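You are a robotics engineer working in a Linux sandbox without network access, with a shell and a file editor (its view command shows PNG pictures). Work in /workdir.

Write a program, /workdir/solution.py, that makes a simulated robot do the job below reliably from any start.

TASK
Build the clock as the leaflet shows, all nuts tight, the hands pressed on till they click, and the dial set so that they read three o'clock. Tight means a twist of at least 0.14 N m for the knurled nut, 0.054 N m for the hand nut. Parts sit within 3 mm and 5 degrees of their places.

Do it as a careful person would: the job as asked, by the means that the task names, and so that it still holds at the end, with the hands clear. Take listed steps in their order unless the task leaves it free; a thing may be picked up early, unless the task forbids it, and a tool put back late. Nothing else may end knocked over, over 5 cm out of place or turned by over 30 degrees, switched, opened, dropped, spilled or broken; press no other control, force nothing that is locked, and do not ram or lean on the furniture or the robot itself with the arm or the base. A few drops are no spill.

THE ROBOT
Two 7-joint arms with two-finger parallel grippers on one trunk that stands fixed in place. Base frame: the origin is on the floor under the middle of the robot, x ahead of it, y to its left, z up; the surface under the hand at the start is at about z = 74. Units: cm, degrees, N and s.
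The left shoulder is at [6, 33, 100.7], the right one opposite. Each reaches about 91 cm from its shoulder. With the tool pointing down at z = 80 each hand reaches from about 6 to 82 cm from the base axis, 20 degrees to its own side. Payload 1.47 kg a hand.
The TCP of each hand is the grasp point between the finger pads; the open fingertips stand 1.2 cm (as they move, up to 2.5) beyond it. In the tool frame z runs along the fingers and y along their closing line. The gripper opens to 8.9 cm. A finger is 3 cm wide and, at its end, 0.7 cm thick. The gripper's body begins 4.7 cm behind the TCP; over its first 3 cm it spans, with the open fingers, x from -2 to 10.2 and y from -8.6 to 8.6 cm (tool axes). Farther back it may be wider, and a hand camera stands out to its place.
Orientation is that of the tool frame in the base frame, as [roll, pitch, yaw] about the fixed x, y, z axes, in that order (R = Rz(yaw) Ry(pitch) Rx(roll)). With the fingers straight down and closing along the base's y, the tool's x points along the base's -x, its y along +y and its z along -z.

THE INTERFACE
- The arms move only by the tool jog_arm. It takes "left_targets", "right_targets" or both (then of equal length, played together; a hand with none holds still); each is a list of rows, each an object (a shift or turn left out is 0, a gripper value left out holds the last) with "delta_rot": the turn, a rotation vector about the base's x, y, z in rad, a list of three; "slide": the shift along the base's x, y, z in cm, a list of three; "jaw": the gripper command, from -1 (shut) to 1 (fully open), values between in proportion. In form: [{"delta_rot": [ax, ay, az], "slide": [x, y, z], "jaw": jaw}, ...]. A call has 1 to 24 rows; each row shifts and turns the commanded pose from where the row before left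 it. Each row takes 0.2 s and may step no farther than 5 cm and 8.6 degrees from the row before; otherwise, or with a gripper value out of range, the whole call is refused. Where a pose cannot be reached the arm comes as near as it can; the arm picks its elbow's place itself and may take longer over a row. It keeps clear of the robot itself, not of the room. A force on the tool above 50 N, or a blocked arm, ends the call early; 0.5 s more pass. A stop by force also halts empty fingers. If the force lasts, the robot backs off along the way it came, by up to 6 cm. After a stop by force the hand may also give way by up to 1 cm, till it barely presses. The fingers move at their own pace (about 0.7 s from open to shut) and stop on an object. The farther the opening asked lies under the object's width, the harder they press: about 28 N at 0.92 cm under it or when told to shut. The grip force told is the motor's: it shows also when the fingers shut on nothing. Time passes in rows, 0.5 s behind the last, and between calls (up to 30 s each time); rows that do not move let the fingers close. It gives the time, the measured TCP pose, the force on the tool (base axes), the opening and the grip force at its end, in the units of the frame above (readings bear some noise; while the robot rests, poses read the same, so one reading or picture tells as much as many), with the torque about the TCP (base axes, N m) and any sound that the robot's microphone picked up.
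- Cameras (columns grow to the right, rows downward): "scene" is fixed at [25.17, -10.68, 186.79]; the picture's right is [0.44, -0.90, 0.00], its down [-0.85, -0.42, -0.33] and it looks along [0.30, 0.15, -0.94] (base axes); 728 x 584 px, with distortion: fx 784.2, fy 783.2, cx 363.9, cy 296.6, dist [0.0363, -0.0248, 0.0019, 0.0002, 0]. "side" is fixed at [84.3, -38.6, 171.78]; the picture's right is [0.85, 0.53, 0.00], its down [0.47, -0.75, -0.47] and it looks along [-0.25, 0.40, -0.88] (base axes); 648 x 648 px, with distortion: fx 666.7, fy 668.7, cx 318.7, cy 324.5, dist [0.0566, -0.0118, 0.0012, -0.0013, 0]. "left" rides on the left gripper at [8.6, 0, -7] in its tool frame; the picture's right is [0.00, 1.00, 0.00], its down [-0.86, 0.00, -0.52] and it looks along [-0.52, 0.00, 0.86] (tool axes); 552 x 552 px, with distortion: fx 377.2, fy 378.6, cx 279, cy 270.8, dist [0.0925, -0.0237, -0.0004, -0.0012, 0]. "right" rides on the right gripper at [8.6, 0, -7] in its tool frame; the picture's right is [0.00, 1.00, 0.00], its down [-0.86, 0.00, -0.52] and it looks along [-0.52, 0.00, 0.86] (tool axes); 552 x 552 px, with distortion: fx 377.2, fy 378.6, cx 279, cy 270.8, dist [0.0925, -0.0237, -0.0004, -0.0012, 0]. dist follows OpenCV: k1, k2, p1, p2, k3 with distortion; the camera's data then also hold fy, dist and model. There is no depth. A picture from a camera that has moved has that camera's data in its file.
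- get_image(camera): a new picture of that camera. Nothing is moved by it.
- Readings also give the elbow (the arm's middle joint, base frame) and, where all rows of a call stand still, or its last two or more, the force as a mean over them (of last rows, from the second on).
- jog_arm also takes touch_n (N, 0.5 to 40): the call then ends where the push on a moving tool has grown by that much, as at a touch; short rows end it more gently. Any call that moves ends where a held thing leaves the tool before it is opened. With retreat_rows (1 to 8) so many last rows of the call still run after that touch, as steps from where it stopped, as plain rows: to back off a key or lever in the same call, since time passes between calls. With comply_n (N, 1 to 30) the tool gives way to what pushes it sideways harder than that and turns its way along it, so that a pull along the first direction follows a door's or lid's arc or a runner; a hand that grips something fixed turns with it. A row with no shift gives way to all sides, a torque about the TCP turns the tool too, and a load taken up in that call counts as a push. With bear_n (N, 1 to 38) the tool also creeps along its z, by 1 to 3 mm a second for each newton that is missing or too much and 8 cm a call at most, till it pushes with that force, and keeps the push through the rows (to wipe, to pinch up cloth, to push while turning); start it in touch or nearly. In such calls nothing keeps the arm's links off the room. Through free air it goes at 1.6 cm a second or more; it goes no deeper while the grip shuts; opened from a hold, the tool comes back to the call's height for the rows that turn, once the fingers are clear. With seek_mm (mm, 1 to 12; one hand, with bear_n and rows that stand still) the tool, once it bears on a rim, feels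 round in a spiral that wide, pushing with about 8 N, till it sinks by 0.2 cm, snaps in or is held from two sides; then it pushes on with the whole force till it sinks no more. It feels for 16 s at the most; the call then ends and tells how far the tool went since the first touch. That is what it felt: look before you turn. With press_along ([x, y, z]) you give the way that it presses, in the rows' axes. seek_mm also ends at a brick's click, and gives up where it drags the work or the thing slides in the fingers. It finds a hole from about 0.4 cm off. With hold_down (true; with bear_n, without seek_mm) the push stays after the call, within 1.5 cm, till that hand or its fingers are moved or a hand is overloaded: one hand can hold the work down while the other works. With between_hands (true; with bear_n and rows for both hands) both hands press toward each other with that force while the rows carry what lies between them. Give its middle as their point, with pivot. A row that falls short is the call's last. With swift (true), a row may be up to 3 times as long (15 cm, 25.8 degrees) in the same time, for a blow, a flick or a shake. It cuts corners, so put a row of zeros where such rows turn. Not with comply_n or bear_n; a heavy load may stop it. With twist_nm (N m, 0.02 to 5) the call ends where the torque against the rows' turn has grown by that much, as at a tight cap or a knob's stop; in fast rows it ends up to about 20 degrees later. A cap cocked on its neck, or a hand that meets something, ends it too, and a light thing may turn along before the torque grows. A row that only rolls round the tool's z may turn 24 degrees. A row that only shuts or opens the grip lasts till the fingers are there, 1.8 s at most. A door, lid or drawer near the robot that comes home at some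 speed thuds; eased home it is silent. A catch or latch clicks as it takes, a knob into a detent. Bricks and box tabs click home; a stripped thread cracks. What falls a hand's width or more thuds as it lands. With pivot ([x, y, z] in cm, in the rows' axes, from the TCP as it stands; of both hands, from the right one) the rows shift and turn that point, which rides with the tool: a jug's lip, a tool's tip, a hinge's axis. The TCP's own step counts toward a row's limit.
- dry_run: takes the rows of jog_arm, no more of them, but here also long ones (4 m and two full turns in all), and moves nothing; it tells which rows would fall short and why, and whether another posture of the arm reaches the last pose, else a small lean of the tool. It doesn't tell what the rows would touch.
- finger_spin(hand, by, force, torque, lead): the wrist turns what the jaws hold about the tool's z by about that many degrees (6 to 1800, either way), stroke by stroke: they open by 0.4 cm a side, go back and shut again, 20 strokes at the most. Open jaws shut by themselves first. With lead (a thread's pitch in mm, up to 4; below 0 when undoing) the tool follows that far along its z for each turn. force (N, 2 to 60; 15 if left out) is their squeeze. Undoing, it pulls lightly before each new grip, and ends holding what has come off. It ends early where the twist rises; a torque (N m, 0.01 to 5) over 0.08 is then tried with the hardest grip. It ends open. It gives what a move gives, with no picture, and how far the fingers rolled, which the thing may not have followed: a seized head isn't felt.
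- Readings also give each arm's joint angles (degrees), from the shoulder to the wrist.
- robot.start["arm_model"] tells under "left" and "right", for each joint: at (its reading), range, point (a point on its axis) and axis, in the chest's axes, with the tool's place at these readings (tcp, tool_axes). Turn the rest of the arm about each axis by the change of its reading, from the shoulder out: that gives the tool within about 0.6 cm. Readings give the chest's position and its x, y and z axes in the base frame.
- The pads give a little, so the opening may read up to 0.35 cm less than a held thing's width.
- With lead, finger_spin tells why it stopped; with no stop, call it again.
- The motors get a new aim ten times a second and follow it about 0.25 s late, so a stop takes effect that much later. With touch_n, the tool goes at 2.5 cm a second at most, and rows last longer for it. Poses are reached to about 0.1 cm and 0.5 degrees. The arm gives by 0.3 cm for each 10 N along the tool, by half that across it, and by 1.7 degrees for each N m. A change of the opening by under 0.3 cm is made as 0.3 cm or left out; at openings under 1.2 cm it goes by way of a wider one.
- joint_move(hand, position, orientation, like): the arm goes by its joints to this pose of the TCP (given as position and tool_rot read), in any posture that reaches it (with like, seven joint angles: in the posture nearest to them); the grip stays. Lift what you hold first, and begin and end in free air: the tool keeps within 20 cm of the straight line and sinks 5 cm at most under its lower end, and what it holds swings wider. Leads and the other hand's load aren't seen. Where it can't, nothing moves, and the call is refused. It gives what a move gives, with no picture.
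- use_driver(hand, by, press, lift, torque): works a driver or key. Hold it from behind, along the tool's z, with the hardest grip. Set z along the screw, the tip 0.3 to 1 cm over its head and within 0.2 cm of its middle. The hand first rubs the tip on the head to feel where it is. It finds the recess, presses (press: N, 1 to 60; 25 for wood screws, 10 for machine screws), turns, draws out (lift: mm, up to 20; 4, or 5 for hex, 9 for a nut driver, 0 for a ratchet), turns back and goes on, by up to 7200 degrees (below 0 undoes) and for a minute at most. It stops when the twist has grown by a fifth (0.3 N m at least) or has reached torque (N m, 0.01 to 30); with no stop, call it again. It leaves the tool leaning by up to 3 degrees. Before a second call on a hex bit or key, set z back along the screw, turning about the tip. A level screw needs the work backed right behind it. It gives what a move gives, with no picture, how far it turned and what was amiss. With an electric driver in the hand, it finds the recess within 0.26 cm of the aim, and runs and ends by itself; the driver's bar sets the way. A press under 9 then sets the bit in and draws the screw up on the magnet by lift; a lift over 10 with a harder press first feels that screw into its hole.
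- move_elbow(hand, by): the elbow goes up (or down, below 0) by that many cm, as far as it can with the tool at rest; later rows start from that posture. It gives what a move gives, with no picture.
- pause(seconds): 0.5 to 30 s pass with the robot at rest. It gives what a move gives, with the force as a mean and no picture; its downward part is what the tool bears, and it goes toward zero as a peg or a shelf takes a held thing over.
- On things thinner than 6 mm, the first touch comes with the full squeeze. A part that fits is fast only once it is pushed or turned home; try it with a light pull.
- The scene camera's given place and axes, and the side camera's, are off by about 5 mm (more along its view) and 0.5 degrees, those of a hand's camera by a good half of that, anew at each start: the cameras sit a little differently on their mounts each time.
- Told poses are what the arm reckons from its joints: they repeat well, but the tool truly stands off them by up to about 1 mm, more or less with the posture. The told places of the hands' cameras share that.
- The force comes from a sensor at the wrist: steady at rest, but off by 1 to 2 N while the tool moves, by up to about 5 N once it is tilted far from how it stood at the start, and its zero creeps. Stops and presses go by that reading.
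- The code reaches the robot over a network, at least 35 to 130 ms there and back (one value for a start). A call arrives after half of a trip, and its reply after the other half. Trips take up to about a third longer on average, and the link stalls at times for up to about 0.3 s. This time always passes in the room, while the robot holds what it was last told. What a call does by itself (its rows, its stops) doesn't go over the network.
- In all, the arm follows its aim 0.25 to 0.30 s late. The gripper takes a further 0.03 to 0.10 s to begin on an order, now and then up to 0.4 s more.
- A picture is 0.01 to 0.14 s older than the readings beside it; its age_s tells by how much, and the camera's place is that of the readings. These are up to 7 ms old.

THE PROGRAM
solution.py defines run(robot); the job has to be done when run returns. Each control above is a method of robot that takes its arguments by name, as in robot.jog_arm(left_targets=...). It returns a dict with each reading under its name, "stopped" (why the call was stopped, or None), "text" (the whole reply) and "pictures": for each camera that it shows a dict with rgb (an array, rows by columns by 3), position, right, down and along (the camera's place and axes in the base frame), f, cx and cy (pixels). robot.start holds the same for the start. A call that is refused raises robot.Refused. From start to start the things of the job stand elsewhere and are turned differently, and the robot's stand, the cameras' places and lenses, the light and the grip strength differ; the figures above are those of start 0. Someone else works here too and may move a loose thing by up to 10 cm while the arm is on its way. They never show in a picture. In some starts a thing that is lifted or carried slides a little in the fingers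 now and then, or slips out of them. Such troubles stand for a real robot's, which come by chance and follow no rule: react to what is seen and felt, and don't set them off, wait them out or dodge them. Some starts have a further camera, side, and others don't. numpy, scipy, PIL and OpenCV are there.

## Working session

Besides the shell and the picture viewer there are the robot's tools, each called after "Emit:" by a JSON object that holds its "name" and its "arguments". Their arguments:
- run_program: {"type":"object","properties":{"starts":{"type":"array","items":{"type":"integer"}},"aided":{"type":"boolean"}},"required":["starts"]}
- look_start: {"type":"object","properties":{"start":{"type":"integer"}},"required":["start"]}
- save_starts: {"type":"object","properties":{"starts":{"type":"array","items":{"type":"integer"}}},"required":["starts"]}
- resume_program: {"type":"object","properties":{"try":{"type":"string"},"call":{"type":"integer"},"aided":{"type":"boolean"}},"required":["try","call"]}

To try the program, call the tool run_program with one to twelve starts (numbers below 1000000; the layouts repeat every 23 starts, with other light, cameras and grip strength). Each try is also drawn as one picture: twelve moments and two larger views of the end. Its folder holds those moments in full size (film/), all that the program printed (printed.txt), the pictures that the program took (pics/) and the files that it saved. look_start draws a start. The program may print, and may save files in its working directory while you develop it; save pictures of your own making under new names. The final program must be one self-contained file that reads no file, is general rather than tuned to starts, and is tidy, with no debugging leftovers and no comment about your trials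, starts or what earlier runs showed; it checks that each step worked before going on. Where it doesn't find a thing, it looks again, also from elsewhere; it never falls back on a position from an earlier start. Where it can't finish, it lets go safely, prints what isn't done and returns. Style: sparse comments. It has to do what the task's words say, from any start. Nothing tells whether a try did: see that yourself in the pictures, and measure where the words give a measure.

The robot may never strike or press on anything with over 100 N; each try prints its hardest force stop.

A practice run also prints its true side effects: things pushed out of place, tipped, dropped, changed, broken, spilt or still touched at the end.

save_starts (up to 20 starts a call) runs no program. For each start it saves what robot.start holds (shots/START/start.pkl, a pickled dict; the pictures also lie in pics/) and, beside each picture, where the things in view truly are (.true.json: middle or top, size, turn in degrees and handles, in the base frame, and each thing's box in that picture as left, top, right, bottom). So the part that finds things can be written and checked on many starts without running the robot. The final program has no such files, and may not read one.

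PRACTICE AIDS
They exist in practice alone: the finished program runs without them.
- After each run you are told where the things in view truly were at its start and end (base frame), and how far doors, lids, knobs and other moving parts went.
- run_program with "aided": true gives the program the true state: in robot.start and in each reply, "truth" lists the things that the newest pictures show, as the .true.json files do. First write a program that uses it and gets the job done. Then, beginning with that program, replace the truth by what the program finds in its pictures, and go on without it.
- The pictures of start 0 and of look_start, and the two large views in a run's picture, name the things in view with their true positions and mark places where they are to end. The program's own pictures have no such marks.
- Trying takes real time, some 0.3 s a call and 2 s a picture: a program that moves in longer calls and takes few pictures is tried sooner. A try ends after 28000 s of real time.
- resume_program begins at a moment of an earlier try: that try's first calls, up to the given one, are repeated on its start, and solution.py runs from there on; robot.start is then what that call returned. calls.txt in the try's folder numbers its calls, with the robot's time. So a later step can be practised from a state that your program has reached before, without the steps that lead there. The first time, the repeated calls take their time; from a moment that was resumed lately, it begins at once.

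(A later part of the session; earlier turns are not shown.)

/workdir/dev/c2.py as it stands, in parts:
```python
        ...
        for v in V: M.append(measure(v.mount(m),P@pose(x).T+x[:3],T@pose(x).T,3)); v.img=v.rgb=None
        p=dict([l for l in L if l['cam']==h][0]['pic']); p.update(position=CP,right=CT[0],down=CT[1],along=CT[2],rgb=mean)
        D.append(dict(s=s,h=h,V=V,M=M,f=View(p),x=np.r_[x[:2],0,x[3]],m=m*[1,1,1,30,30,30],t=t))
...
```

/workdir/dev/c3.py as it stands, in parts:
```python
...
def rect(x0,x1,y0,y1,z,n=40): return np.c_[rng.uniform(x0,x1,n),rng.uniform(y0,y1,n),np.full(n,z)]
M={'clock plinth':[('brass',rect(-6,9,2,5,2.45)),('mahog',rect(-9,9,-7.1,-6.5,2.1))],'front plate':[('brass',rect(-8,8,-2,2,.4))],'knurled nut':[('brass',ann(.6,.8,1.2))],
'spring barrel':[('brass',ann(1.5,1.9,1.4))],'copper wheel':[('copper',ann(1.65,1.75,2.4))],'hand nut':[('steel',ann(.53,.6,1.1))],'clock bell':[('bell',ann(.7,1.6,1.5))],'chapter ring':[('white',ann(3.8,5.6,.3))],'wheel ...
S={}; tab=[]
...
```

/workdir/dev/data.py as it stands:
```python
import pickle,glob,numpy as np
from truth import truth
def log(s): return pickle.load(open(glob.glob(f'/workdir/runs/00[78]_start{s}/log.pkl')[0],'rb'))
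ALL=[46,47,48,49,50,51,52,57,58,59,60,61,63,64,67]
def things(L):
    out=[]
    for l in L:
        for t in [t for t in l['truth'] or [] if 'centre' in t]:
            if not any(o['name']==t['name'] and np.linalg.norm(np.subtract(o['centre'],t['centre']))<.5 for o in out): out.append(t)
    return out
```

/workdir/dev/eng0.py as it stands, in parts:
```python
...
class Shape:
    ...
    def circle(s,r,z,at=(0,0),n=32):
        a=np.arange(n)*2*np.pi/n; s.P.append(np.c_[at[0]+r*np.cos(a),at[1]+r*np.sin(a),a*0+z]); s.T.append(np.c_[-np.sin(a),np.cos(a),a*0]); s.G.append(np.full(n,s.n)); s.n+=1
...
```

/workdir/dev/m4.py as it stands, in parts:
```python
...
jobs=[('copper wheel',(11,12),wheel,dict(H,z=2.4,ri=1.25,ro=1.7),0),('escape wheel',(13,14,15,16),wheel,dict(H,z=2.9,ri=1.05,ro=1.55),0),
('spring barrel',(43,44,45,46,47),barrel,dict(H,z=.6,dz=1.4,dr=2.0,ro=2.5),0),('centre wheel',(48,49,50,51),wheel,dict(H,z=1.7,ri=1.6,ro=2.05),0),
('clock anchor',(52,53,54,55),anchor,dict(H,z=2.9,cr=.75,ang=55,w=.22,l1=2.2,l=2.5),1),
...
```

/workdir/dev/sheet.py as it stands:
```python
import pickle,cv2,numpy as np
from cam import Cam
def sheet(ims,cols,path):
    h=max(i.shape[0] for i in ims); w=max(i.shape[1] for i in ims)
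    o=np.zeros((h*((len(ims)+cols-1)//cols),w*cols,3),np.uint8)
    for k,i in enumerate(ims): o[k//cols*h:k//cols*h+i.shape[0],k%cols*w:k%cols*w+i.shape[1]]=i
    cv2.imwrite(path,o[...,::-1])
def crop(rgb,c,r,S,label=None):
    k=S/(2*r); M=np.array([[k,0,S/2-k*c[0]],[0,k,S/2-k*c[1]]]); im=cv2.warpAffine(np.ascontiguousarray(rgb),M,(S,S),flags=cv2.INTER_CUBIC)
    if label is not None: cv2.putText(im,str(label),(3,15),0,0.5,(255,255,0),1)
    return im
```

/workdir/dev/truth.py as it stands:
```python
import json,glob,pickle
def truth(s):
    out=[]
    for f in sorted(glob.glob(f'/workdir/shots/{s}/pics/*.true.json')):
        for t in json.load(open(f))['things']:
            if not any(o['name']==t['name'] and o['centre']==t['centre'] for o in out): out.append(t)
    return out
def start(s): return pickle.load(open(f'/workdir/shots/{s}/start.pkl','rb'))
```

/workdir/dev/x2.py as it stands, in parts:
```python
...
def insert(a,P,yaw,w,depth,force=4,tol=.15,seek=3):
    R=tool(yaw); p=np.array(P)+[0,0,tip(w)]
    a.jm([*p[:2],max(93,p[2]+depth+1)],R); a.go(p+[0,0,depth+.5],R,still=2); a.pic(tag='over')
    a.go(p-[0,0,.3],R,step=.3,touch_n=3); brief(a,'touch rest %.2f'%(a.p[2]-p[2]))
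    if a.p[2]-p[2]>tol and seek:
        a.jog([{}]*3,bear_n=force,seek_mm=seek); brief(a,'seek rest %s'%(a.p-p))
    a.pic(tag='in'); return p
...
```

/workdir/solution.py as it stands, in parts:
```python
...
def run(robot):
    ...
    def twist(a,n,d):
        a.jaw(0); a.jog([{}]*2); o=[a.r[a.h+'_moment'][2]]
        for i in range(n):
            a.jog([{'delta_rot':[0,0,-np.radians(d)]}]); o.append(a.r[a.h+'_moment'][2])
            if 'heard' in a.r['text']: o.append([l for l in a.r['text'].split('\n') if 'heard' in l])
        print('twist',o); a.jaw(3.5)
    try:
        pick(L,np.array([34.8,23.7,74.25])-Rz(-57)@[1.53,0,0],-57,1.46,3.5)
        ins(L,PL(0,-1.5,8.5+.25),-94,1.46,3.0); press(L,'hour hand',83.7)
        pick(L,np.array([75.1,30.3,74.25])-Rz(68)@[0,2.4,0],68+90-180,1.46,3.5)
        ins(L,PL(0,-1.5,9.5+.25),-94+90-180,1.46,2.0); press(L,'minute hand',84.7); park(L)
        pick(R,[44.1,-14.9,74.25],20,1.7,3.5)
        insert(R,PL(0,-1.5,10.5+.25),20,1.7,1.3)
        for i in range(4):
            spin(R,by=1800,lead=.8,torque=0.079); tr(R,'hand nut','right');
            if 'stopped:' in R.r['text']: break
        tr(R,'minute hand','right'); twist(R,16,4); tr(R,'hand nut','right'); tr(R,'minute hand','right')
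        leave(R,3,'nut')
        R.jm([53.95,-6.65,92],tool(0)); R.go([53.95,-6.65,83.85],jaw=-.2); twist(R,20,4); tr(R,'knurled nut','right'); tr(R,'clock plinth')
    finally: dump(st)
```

View /workdir/view/a.png

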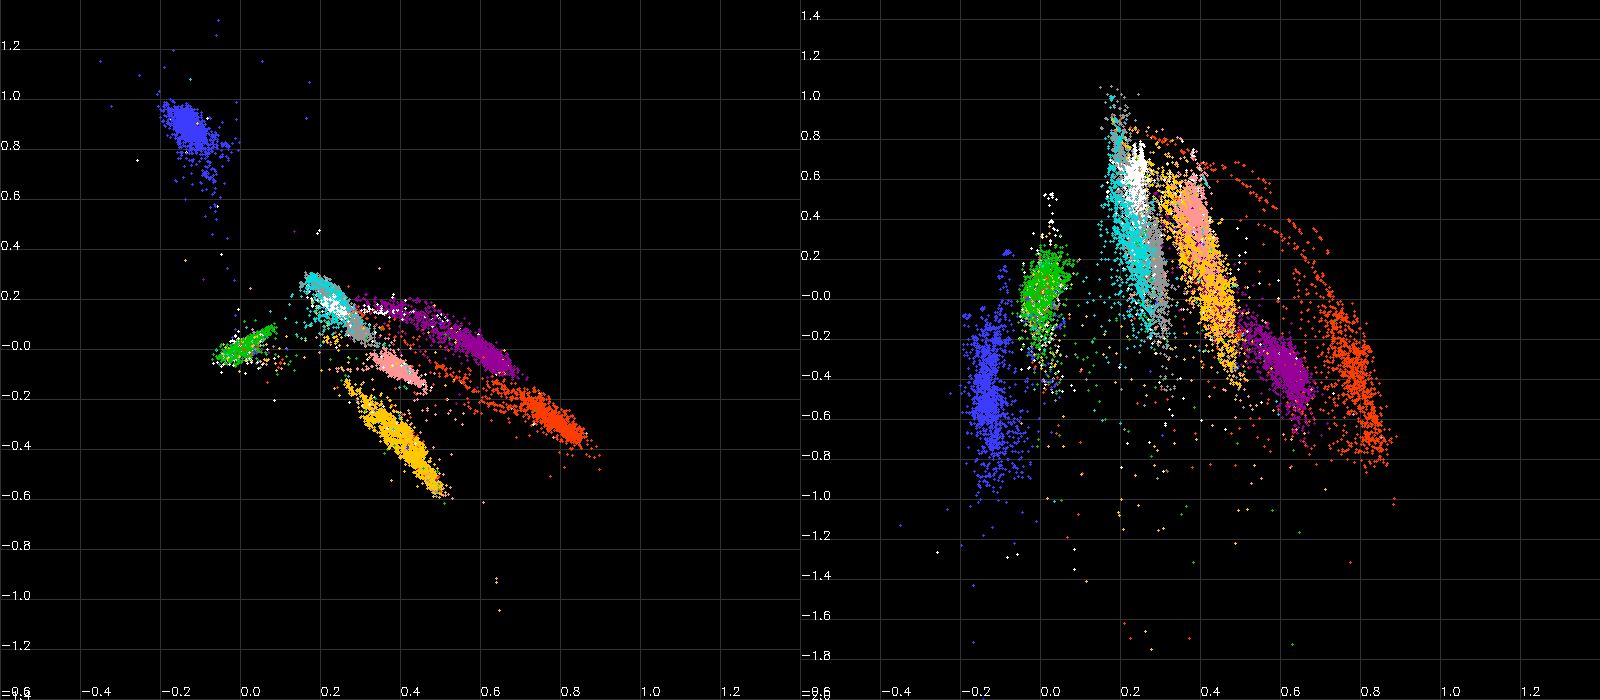

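```bash
mkdir -p /workdir/dev/src; cd /workdir/dev/src; cat > a_base.py <<'E'
"""Builds the clock kit: finds each part with the hand cameras, fits it, and checks it.

Units are cm, degrees and N. Poses are 4x4 matrices; a part's origin is the middle of its foot.
"""
from dataclasses import dataclass

import cv2
import numpy as np
from scipy.spatial.transform import Rotation

TABLE = 74.0
X, Y, Z = np.eye(3)


# ---------------------------------------------------------------- poses

def frame(position=(0, 0, 0), rotation=None):
    pose = np.eye(4)
    pose[:3, 3] = position
    if rotation is not None:
        pose[:3, :3] = rotation
    return pose


def shift(x=0.0, y=0.0, z=0.0):
    return frame((x, y, z))


def turn(axis, degrees):
    x, y, z = axis
    cross = np.array([[0, -z, y], [z, 0, -x], [-y, x, 0]])
    angle = np.radians(degrees)
    return frame(rotation=np.eye(3) + np.sin(angle) * cross + (1 - np.cos(angle)) * cross @ cross)


def inverse(pose):
    return frame(-pose[:3, 3] @ pose[:3, :3], pose[:3, :3].T)


def apply(pose, points):
    return np.asarray(points, float) @ pose[:3, :3].T + pose[:3, 3]


def heading(pose):
    return np.degrees(np.arctan2(pose[1, 0] - pose[0, 1], pose[0, 0] + pose[1, 1]))


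def tilt(pose):
    return np.degrees(np.arccos(np.clip(pose[2, 2], -1, 1)))


def wrap(degrees, period=360):
    return (degrees + period / 2) % period - period / 2


def apart(a, b):
    return float(np.linalg.norm(a[:3, 3] - b[:3, 3]))


def rotation_between(a, b):
    return Rotation.from_matrix(b[:3, :3] @ a[:3, :3].T).as_rotvec()


def aimed(yaw, pitch=0.0):
    """The tool pointing down with its camera toward yaw; pitch lifts the camera's side."""
    return turn(Z, yaw) @ turn(Y, -pitch) @ turn(X, 180)


def grid(xs, ys):
    return np.stack(np.meshgrid(xs, ys, indexing="ij"), -1).reshape(-1, 2)


def span(low, high, step):
    return np.linspace(low, high, max(2, int(np.ceil((high - low) / step)) + 1))


E
cat > b_shapes.py <<'E'
# ---------------------------------------------------------------- shapes

GREEN, STEEL, WOOD, BRASS, MAHOGANY, COPPER, BLUE, DARK = range(8)


class Shape:
    """Edge samples by which a thing is recognised, and surface points that the hand must miss.

    An edge shows when just one of its two faces is turned to the camera.
    """

    def __init__(self, colour, middle, radius, period=0, grain=0.2):
        self.colour, self.middle, self.radius = colour, np.array(middle, float), radius
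        self.period, self.grain = period, grain
        self.edges = np.zeros((0, 14), np.float32)
        self.cloud = np.zeros((0, 3))

    def edge(self, points, tangent, face, other, colour, weight):
        columns = [np.broadcast_to(c, points.shape) for c in (points, tangent, face, other)]
        extra = np.tile([colour, weight / len(points)], (len(points), 1))
        self.edges = np.vstack([self.edges, np.hstack(columns + [extra])]).astype(np.float32)

    def rim(self, radius, z, colour, weight=1.0, at=(0, 0), face=1, inner=False, count=20):
        out = spokes(count)
        tangent = np.cross(Z, out) * face * (-1 if inner else 1)
        self.edge(out * radius + [*at, z], tangent, Z * face, 0, colour, weight)

    def outline(self, corners, z, colour, weight=1.0, step=0.5, face=1, closed=True):
        corners = np.c_[np.array(corners, float), np.full(len(corners), z)]
        sides = list(zip(corners, np.roll(corners, -1, 0)))[:None if closed else -1]
        total = sum(np.linalg.norm(b - a) for a, b in sides)
        for a, b in sides:
            length = np.linalg.norm(b - a)
            count = max(1, round(length / step))
            along = (np.arange(count)[:, None] + 0.5) / count
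            self.edge(a + along * (b - a), (b - a) / length * face, Z * face, 0, colour,
                      weight * length / total)

    def wall(self, radius, heights, colour, weight=1.0, at=(0, 0), count=16):
        for z in heights:
            self.edge(spokes(count) * radius + [*at, z], -Z, spokes(count, 0.5), spokes(count, -0.5),
                      colour, weight * count / 2 / len(heights))

    def dome(self, profile, colour, weight=1.0, count=24):
        out = spokes(count)
        normals = [out * (z1 - z0) + Z * (r0 - r1) for (r0, z0), (r1, z1) in zip(profile, profile[1:])]
        for (radius, z), above, below in zip(profile, normals, [np.tile(-Z, (count, 1))] + normals):
            self.edge(out * radius + Z * z, np.cross(Z, out), above, below, colour, weight)

    def tube(self, radius, bottom, top, at=(0, 0), inner=0.0):
        rings = [(radius, z) for z in span(bottom, top, 0.4)]
        rings += [(r, top) for r in np.arange(inner, radius - 0.2, 0.45)]
        self.cloud = np.vstack([self.cloud] + [spokes(int(r * 18) + 1) * r + [*at, z] for r, z in rings])

    def slab(self, xs, ys, top, step=0.4, pose=np.eye(4)):
        points = grid(span(*xs, step), span(*ys, step))
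        self.cloud = np.vstack([self.cloud, apply(pose, np.c_[points, np.full(len(points), top)])])


def spokes(count, phase=0.0):
    angle = (np.arange(count) + phase) * 2 * np.pi / count
    return np.c_[np.cos(angle), np.sin(angle), np.zeros(count)]


def rectangle(x, y):
    return [(-x, -y), (x, -y), (x, y), (-x, y)]


def mirrored(side):
    return [(x, -y) for x, y in side] + [(x, y) for x, y in side[::-1] if y]


def add_hub(shape, above, below):
    shape.rim(0.615, 4.2, STEEL, 0.8, count=12)
    shape.rim(0.27, 4.2, DARK, 0.8, count=8)
    shape.wall(0.615, span(above + 0.3, 3.9, 0.7), STEEL, 0.8)
    shape.rim(0.615, 0, STEEL, 0.4, face=-1, count=12)
    shape.rim(0.27, 0, DARK, 0.5, face=-1, count=8)
    if below:
        shape.wall(0.615, span(0.3, below - 0.6, 0.9), STEEL, 0.3)
    shape.tube(0.615, 0, 4.2)


def wheel(colour, top, inner, outer):
    shape = Shape(colour, (0, 0, top), outer + 0.15)
    add_hub(shape, top, top - 0.3)
    for z, face in ((top, 1), (top - 0.3, -1)):
        shape.rim(outer, z, colour, 1.2, face=face, count=24)
        shape.rim(inner, z, colour, 0.8, face=face, inner=True)
    shape.tube(outer + 0.15, top - 0.3, top)
    return shape


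def barrel():
    shape = Shape(BRASS, (0, 0, 1.4), 2.85)
    add_hub(shape, 1.4, 0)
    shape.rim(2.15, 1.4, BRASS, 1.0, count=24)
    shape.rim(2.72, 0.58, BRASS, 1.2, count=28)
    shape.rim(2.72, 0.28, BRASS, 1.2, face=-1, count=28)
    shape.tube(2.82, 0.28, 0.6, inner=2.3)
    shape.tube(2.15, 0.6, 1.4)
    return shape


def anchor():
    shape = Shape(BLUE, (0, -0.3, 2.8), 2.6, period=360)
    add_hub(shape, 2.95, 2.65)
    for side in (-1, 1):
        arm = turn(Z, -90 + side * 53.6)
        corners = apply(arm, [(x, y, 0) for x, y in mirrored([(0.8, 0.25), (2.32, 0.25), (2.57, 0)])])
        shape.outline(corners[:, :2], 2.95, BLUE, 1.2, 0.35, closed=False)
        shape.outline(corners[:, :2], 2.65, BLUE, 1.2, 0.35, face=-1, closed=False)
        for z in (2.65, 2.95):
            shape.slab((0.6, 2.5), (-0.25, 0.25), z, pose=arm)
    shape.rim(0.79, 2.95, BLUE, 0.4, count=12)
    shape.rim(0.79, 2.65, BLUE, 0.4, face=-1, count=12)
    return shape


def knob(colour, radius, height, hole, period=0):
    shape = Shape(colour, (0, 0, height / 2), radius, period)
    for z, face in ((height, 1), (0, -1)):
        shape.rim(radius, z, colour, 1.2, face=face, count=16)
        shape.rim(hole, z, DARK, 0.8, face=face, count=8)
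    shape.wall(radius, (0.3 * height, 0.7 * height), colour, 0.3)
    shape.tube(radius, 0, height)
    return shape


def pointer(side, yaw):
    shape = knob(BLUE, 0.72, 1.0, 0.27, period=360)
    corners = apply(turn(Z, yaw), [(x, y, 0) for x, y in mirrored(side)])[:, :2]
    shape.outline(corners, 0.2, BLUE, 2.5, 0.35, closed=False)
    shape.outline(corners, 0, BLUE, 2.5, 0.35, face=-1, closed=False)
    for z in (0, 0.2):
        shape.slab((0.7, side[-1][0]), (-0.2, 0.2), z, pose=turn(Z, yaw))
    shape.radius = side[-1][0]
    return shape


def bell():
    shape = Shape(STEEL, (0, 0, 1.0), 2.35)
    shape.dome([(2.2, 0.3), (2.1, 0.7), (1.8, 1.15), (1.25, 1.55), (0.4, 1.8)], STEEL, 1.5)
    shape.rim(0.33, 1.8, DARK, 1.0, count=12)
    shape.rim(2.3, 0, STEEL, 0.5, face=-1)
    for radius, bottom, top in ((2.35, 0, 0.6), (1.9, 0.6, 1.2), (1.3, 1.2, 1.8)):
        shape.tube(radius, bottom, top, inner=max(0.0, 2 * radius - 2.6))
    return shape


PEGS = [(4.55, 1.2), (-4.55, -1.2)]
PILLARS = [(7.81, -1.5), (-7.81, -1.5)]
BELL_PILLAR = (-8.81, 4.51)
CENTRE_PIN = (0, -1.5)
PINS = {"barrel": (-3.51, -1.5), "centre wheel": CENTRE_PIN, "copper wheel": (2.2, -3.5),
        "escape wheel": (4.7, -2.41), "anchor": (4.7, 0.51)}


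def plate():
    shape = Shape(BRASS, (0, 0, 0.4), 9.6, period=180, grain=0.4)
    shape.outline(rectangle(9.2, 2.69), 0.4, BRASS, 3.0, 0.7)
    shape.rim(0.7, 1.7, BRASS, 0.4, count=12)
    shape.rim(0.32, 1.7, DARK, 0.5, count=8)
    for x, _ in PILLARS:
        shape.rim(0.36, 0.4, BRASS, 0.25, at=(x, 0), inner=True, count=8)
    for peg in PEGS:
        shape.rim(0.44, 1.2, BRASS, 0.15, at=peg, count=8)
        shape.tube(0.44, 0.4, 1.7, at=peg)
    shape.slab((-9.2, 9.2), (-2.7, 2.7), 0.4)
    shape.tube(0.7, 0.4, 1.7)
    return shape


def ring():
    shape = Shape(STEEL, (0, 0, 0.3), 5.85, grain=0.4)
    shape.rim(5.82, 0.3, STEEL, 1.5, count=48)
    shape.rim(3.58, 0.3, STEEL, 1.0, inner=True, count=32)
    shape.tube(5.85, 0, 0.3, inner=3.6)
    return shape


def plinth():
    shape = Shape(BRASS, (0, 0, 2.45), 14.2, period=360, grain=0.7)
    shape.outline(rectangle(9.965, 6.069), 2.45, BRASS, 4.0, 0.6)
    shape.slab((-12, 12), (-7.5, 7.5), 2.45, step=0.6)
    for at, shoulder in ((PILLARS[0], 6.8), (PILLARS[1], 6.8), (BELL_PILLAR, 6.1)):
        shape.rim(0.7, shoulder, BRASS, 0.2, at, count=10)
        shape.wall(0.54, (3.8, 4.6, 5.4), BRASS, 0.15, at)
        shape.wall(0.29, (shoulder + 0.7, shoulder + 1.2), STEEL, 0.15, at)
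        shape.tube(0.7, 2.5, shoulder, at)
        shape.tube(0.3, shoulder, shoulder + 1.6, at)
    for at in PINS.values():
        shape.tube(0.24, 2.5, 11.5 if at == CENTRE_PIN else 6.6, at)
    return shape


def board():
    shape = Shape(WOOD, (0, 0, 1.0), 13.5, period=180, grain=0.7)
    shape.outline(rectangle(11, 7.8), 1.0, WOOD, 1.0, 0.8)
    shape.slab((-11, 11), (-7.8, 7.8), 1.0, step=0.5)
    return shape


SHAPES = {
    "plinth": plinth(), "board": board(), "front plate": plate(), "chapter ring": ring(),
    "barrel": barrel(), "centre wheel": wheel(BRASS, 1.95, 1.745, 2.22),
    "copper wheel": wheel(COPPER, 2.4, 1.46, 1.92), "escape wheel": wheel(STEEL, 2.92, 1.17, 1.58),
    "anchor": anchor(), "bell": bell(),
    "minute hand": pointer([(0.7, 0.23), (4.9, 0.12), (5.4, 0)], 90),
    "hour hand": pointer([(0.7, 0.18), (2.25, 0.18), (2.66, 0.56), (3.8, 0)], 0),
    "knurled nut": knob(BRASS, 1.07, 1.2, 0.32), "hand nut": knob(STEEL, 0.83, 1.08, 0.27),
}


# ---------------------------------------------------------------- the gripper

OPEN = 8.89


def tip(opening):
    """How far the fingertips stand beyond the TCP."""
    return np.sqrt(5.5 ** 2 - (opening / 2 - 0.9) ** 2) - 3.03


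def finger_boxes(opening):
    """Corners (low, high) in the tool frame."""
    end, face = tip(opening), opening / 2
    one = np.array([[(-1.58, face, end - 3.9), (1.58, face + 0.71, end)],
                    [(-0.9, face + 0.7, end - 3.9), (0.9, face + 1.35, end - 0.9)],
                    [(-1.9, face + 0.3, end - 5.2), (1.9, face + 2.4, end - 3.2)],
                    [(-1.9, face + 0.2, -4.7), (1.9, max(5.2, face + 4.1), end - 4.6)]])
    other = one.copy()
    other[:, :, 1] = -one[:, ::-1, 1]
    return np.vstack([one, other])


BODY_BOXES = np.array([[(-2.2, -5.5, -7.7), (2.2, 5.5, -4.7)],
                       [(2.0, -2.3, -10.5), (10.6, 2.3, -4.7)],
                       [(-5.2, -5.5, -14.0), (4.5, 5.5, -7.7)],
                       [(-5.5, -5.5, -27.0), (5.5, 5.5, -14.0)]])


def corners_of(boxes):
    picks = np.array([[i >> 2, i >> 1 & 1, i & 1] for i in range(8)])
    return boxes[:, picks, np.arange(3)]


def open_fingers():
    """The outline that the open fingers show to the hand's own camera."""
    shape = Shape(DARK, (0, 0, 0), 5.0)
    face = OPEN / 2
    lines = [((1.585, face + 0.704, -0.2), (1.585, face + 0.704, 0.77), 12),
             ((1.435, face + 0.6, 1.12), (1.435, face + 0.3, 1.12), 4),
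             ((1.1, face, 1.051), (-1.1, face, 1.051), 14),
             ((-1.451, face, 0.65), (-1.451, face, -2.15), 20)]
    for side in (1, -1):
        for a, b, count in lines:
            points = np.linspace(a, b, count) * [1, side, 1]
            along = (points[-1] - points[0]) / np.linalg.norm(points[-1] - points[0])
            shape.edge(points, along * side, -Z, 0, DARK, count)
    return shape


E
cat > c_vision.py <<'E'
# ---------------------------------------------------------------- pictures

# Each material's run of (log R/G, log B/G), counted from the colour of the table's green top.
CHROMA = {GREEN: [(-0.1, -0.05), (0.07, 0.07)], STEEL: [(0.17, 0.28), (0.3, 0.06)],
          WOOD: [(0.35, -0.02), (0.45, -0.12)], BRASS: [(0.26, -0.15), (0.5, -0.58), (0.8, -0.9)],
          MAHOGANY: [(0.4, 0.16), (0.66, -0.06)], COPPER: [(0.6, -0.2), (0.9, -0.38)],
          BLUE: [(-0.02, 0.48), (-0.15, 0.95)]}
CAMERA = frame((8.63, 0, -7.01)) @ turn(Y, -31.13) @ turn(Z, 90)


def colour_table():
    cells = grid(np.arange(256), np.arange(256)) / 80 - 1.6
    runs = [np.vstack([np.linspace(a, b, 12) for a, b in zip(run, run[1:])]) for run in CHROMA.values()]
    gaps = np.stack([np.min([np.sum((cells - c) ** 2, 1) for c in run], 0) for run in runs], -1)
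    likeness = np.exp(-(gaps - gaps.min(1, keepdims=True)) / (2 * 0.085 ** 2))
    return (255 * likeness / likeness.sum(1, keepdims=True)).astype(np.uint8).reshape(256, 256, -1)


COLOURS = colour_table()


def table_colour(pictures):
    logs = np.log(np.vstack([p["rgb"][:330:5, ::5].reshape(-1, 3) for p in pictures]) + 8.0)
    chroma = logs[:, ::2] - logs[:, 1:2]
    green = chroma[(chroma[:, 0] < -0.03) & (chroma[:, 1] < 0)]
    return np.median(green, 0) if len(green) else np.zeros(2)


def slopes(image):
    image = cv2.GaussianBlur(image, (0, 0), 0.7)
    return cv2.Sobel(image, cv2.CV_32F, 1, 0) / 8, cv2.Sobel(image, cv2.CV_32F, 0, 1) / 8


def packed(*layers):
    return np.clip(np.dstack(layers) * 127 + 128.5, 1, 255).astype(np.uint8)


def told_camera(picture):
    left, _, right = np.linalg.svd(np.array([picture[k] for k in ("right", "down", "along")], float).T)
    return frame(picture["position"], left @ right)


class View:
    """An undistorted hand camera picture with its material and edge maps at several scales."""

    def __init__(self, picture, mount, green, opening):
        self.lens = np.array([[picture["f"], 0, picture["cx"]],
                              [0, picture.get("fy", picture["f"]), picture["cy"]], [0, 0, 1]], float)
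        self.size = picture["rgb"].shape[1::-1]
        where = cv2.initUndistortRectifyMap(self.lens, np.array(picture.get("dist", np.zeros(5)), float),
                                            None, self.lens, self.size, cv2.CV_32FC1)
        self.rgb = cv2.remap(np.ascontiguousarray(picture["rgb"]), *where, cv2.INTER_CUBIC,
                             borderMode=cv2.BORDER_REPLICATE)
        self.tool = told_camera(picture) @ inverse(CAMERA)
        self.pose = self.tool @ mount
        self.matrix = self.lens @ inverse(self.pose)[:3]
        self.green, self.levels = green, {}
        self.clear = np.zeros(self.rgb.shape[:2], np.uint8)
        self.clear[3:-3, 3:-3] = 255
        self.clear[(np.min(where, 0) < 2) | (where[0] > self.size[0] - 3) | (where[1] > self.size[1] - 3)] = 0
        if opening is not None:
            for box in corners_of(finger_boxes(opening)):
                hull = cv2.convexHull(np.clip(self.pixels(apply(self.tool, box)), -3000, 3000).astype(np.int32))
                cv2.fillConvexPoly(self.clear, hull, 0)
            self.clear = cv2.erode(self.clear, np.ones((5, 5), np.uint8))

    def pixels(self, points):
        image = np.asarray(points) @ self.matrix[:, :3].T + self.matrix[:, 3]
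        return image[..., :2] / np.maximum(image[..., 2:], 0.5)

    def level_for(self, point, grain):
        scale = self.lens[0, 0] / np.linalg.norm(self.pose[:3, 3] - point)
        return int(np.clip(round(np.log2(grain * scale)), 0, 4))

    def materials(self, level):
        logs = np.log(cv2.GaussianBlur(self.rgb.astype(np.float32), (0, 0), 0.6) + 8)
        cell = np.clip((logs[..., ::2] - logs[..., 1:2] - self.green + 1.6) * 80 + 0.5, 0, 255).astype(np.uint8)
        shares = COLOURS[cell[..., 0], cell[..., 1]]
        for _ in range(level):
            shares = cv2.pyrDown(shares)
        return shares

    def maps(self, level):
        """Edge directions with the clear mask, and the stacked slopes of all materials."""
        if level not in self.levels:
            image, clear = self.rgb.astype(np.float32), self.clear
            for _ in range(level):
                image, clear = cv2.pyrDown(image), cv2.pyrDown(clear)
            dx, dy = slopes(np.sqrt(image + 4))
            xx, yy, xy = (dx * dx).sum(2), (dy * dy).sum(2), (dx * dy).sum(2)
            energy = 0.5 * (xx + yy) + cv2.GaussianBlur(xx + yy, (0, 0), 2.0) + 0.12
            edges = packed((xx - yy) / energy, 2 * xy / energy, (clear > 160) * 1.0)
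            shares = self.materials(level)
            layers = [packed(*slopes(shares[..., i] * np.float32(3.2 / 255))) for i in range(DARK)]
            dx, dy = slopes(np.log(image.max(2) + 8) * -4.5)
            length = np.maximum(1, 0.6 + 0.4 * np.hypot(dx, dy) * 1.6)
            self.levels[level] = edges, np.vstack(layers + [packed(dx / length, dy / length)]), shares
        return self.levels[level]

    def shares_at(self, points, level):
        """The materials that show at these points, and whether each point is in sight."""
        edges, _, shares = self.maps(level)
        u, v = np.clip(np.round(self.pixels(points) / 2 ** level), 0, np.array(edges.shape[1::-1]) - 1).astype(int).T
        return shares[v, u] / 255, edges[v, u, 2] > 128


def agreement(shape, poses, views, grain, thin=1):
    """How well the shape's edges lie on like edges of the pictures: about 0 to 1 for each pose."""
    rows = shape.edges[::thin]
    points, tangents, faces, others = (rows[:, i:i + 3].T for i in (0, 3, 6, 9))
    total, weight = np.zeros(len(poses)), np.zeros(len(poses))
    for view in views:
        middles = poses[:, :3, :3] @ shape.middle + poses[:, :3, 3]
        margin = 25 * shape.radius
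        seen = np.flatnonzero((np.abs(view.pixels(middles) - np.array(view.size) / 2)
                               < np.array(view.size) / 2 + margin - 20).all(1))
        if not len(seen):
            continue
        level = view.level_for(middles[seen].mean(0), grain)
        edges, atlas, _ = view.maps(level)
        for part in np.array_split(seen, len(seen) * len(rows) // 60000 + 1):
            camera = (view.matrix @ poses[part]).astype(np.float32)
            eye = np.einsum("ni,nij->nj", view.pose[:3, 3] - poses[part, :3, 3], poses[part, :3, :3])
            front = eye.astype(np.float32) @ faces > (faces * points).sum(0)
            shows = front ^ (eye.astype(np.float32) @ others > (others * points).sum(0))
            image, along = camera[:, :, :3] @ points + camera[:, :, 3:], camera[:, :, :3] @ tangents
            depth = np.maximum(image[:, 2], 0.5)
            u, v = image[:, 0] / depth, image[:, 1] / depth
            du, dv = along[:, 0] - u * along[:, 2], along[:, 1] - v * along[:, 2]
            length = np.hypot(du, dv) + 1e-3
            du, dv, u, v = du / length, dv / length, u / 2 ** level, v / 2 ** level
            edge = cv2.remap(edges, u, v, cv2.INTER_LINEAR, borderValue=(128, 128, 128)) - np.float32(128)
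            slope = cv2.remap(atlas, u, v + rows[:, 12] * len(edges), cv2.INTER_LINEAR) - np.float32(128)
            across = edge[..., 0] * (dv * dv - du * du) - edge[..., 1] * 2 * du * dv
            inward = (slope[..., 0] * dv - slope[..., 1] * du) * np.where(front, np.float32(1), np.float32(-1))
            count = shows * (edge[..., 2] > 100) * rows[:, 13] * np.minimum(1, length / view.lens[0, 0])
            total[part] += (count * (across + inward)).sum(1) / 254
            weight[part] += count.sum(1)
    return total / (weight + 0.06 * rows[:, 13].sum())


def stepped(pose, steps, axes):
    """The pose after each step (shift in cm, turn in degrees) along and about the given axes."""
    moves = np.tile(np.eye(4), (len(steps), 1, 1))
    moves[:, :3, :3] = Rotation.from_rotvec(np.radians(steps[:, 3:])).as_matrix()
    moves[:, :3, 3] = steps[:, :3]
    return axes @ moves @ (inverse(axes) @ pose)


def fit(shape, pose, views, spread, grains, axes=None, trust=0.004, rounds=9, count=64):
    """Climbs to the best pose nearby by repeated sampling, from coarse to fine.

    spread tells how far the pose may be off along and about the axes; 0 holds that freedom.
    """
    axes = frame(apply(pose, shape.middle)) if axes is None else axes
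    spread = np.array(spread, float)
    free = np.flatnonzero(spread)
    rng = np.random.default_rng(0)
    mean, cover = np.zeros(len(free)), np.eye(len(free))
    unit = np.repeat([1, 57 / max(shape.radius, 1.0)], 3)[free] / spread[free]
    for grain in grains:
        cover = cover + np.diag(np.minimum(0.5, 0.7 * grain * unit) ** 2)
        for _ in range(rounds):
            draws = mean + rng.standard_normal((count, len(free))) @ np.linalg.cholesky(cover).T
            draws[0] = mean
            steps = np.zeros((count, 6))
            steps[:, free] = draws * spread[free]
            scores = agreement(shape, stepped(pose, steps, axes), views, grain) - trust * (draws ** 2).sum(1)
            best = draws[np.argsort(-scores)[:count // 7]]
            cover = 0.3 * cover + 0.7 * (best - mean).T @ (best - mean) / len(best) + 1e-8 * np.eye(len(free))
            mean = best.mean(0)
    steps = np.zeros((1, 6))
    steps[0, free] = mean * spread[free]
    poses = stepped(pose, steps, axes)
    return poses[0], float(agreement(shape, poses, views, grains[-1])[0])


def camera_mount(pictures, green):
    """Where the camera truly sits on its hand, from the outline of the open fingers."""
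    blend = dict(pictures[0], rgb=np.mean([p["rgb"] for p in pictures], 0).astype(np.uint8))
    view = View(blend, CAMERA, green, None)
    shape, axes = open_fingers(), view.tool @ CAMERA
    tool = fit(shape, view.tool, [view], (0.3, 0.3, 0.6, 0, 0, 0), (0.5, 0.25, 0.12), axes, count=128)[0]
    axes = tool @ frame(rotation=CAMERA[:3, :3])
    tool, score = fit(shape, tool, [view], (0.1, 0.1, 0.1, 0.3, 0.3, 0.4), (0.06, 0.03), axes, 0.001, 20, 128)
    return inverse(tool) @ view.pose, score


E
cd ..; cat > build.sh <<'E'
#!/bin/bash
# build.sh [dev]: concatenates src/*.py into dev/clock.py and solution.py
cd /workdir/dev; cat src/*.py > clock.py
if [ "$1" = dev ]; then cat clock.py hook.py > ../solution.py; elif [ "$1" = final ]; then cp clock.py ../solution.py; fi
E
chmod +x build.sh; ./build.sh
cat > vt.py <<'E'
from clock import *
import pickle,time,sys
from data import log,things,ALL
from sheet import sheet,crop
np.set_printoptions(precision=2,suppress=True,linewidth=170)
NAME={'clock plinth':'plinth','wheel board':'board','spring barrel':'barrel','clock anchor':'anchor','clock bell':'bell'}
def load(s):
    L=log(s); cal={}
    for h in('left','right'):
        P=[l['pic'] for l in L if l['cam']==h and l['tag']=='survey']; g=table_colour(P); cal[h]=(camera_mount(P,g)[0],g)
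    for l in L: l['v']=View(l['pic'],*cal[l['cam']],l['r'][l['cam']+'_opening']); l['pic']['rgb']=None
    T=things(L)
    for t in T: t['kind']=NAME.get(t['name'],t['name'])
    return L,T
def overlay(v,shape,pose,size=300,label=None,r=None):
    E=shape.edges; eye=apply(inverse(pose),v.pose[:3,3])-E[:,:3]; k=((eye*E[:,6:9]).sum(1)>0)^((eye*E[:,9:12]).sum(1)>0)
    u=v.pixels(apply(pose,E[k,:3])); c=(u.max(0)+u.min(0))/2; r=r or np.ptp(u,axis=0).max()*.65+4
    im=crop(v.rgb,c,r,size,label)
    for q in (u-c)*size/2/r+size/2: cv2.circle(im,tuple(np.round(q*16).astype(int)),16,(255,0,255),-1,cv2.LINE_AA,4)
    return im
E
cat > /tmp/a.py <<'E'
import sys; sys.path.insert(0,'/workdir/dev')
from vt import *
C=pickle.load(open('/workdir/dev/cal.pkl','rb')); D=[]
for s in ALL:
    L=log(s)
    for h in('left','right'):
        P=[l['pic'] for l in L if l['cam']==h and l['tag']=='survey']; g=table_colour(P); t=time.time(); m,sc=camera_mount(P,g)
        c=C[s,h][0]; ref=CAMERA@frame(c[:3],Rotation.from_rotvec(c[3:]).as_matrix()); e=ref@inverse(m)
        D.append(np.r_[apply(e,[0,0,2])-[0,0,2],np.degrees(rotation_between(np.eye(4),e)),sc,time.time()-t])
D=np.array(D); np.set_printoptions(precision=3); print(D.mean(0),D.std(0),np.abs(D).max(0),D[:,6].min(),sep='\n')
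L,T=load(59); ims=[]
for l in (L[3],[l for l in L if l['tag']=='cal2'][0]):
    v=l['v']; im=v.rgb.copy(); im[v.clear==0,0]=150; ims.append(im)
    ims.append((v.materials(0)/255@np.array([(0,160,0),(220,220,220),(255,150,150),(255,200,0),(150,0,150),(255,60,0),(60,60,255)])).astype(np.uint8))
sheet(ims,2,'/workdir/view/a.png')
E
python /tmp/a.py
```

```text
[-0.004  0.001 -0.009 -0.016 -0.134  0.001  0.955  0.204]
[0.006 0.002 0.004 0.07  0.156 0.087 0.026 0.017]
[0.017 0.006 0.016 0.164 0.467 0.19  0.999 0.269]
0.8870495665133401
```

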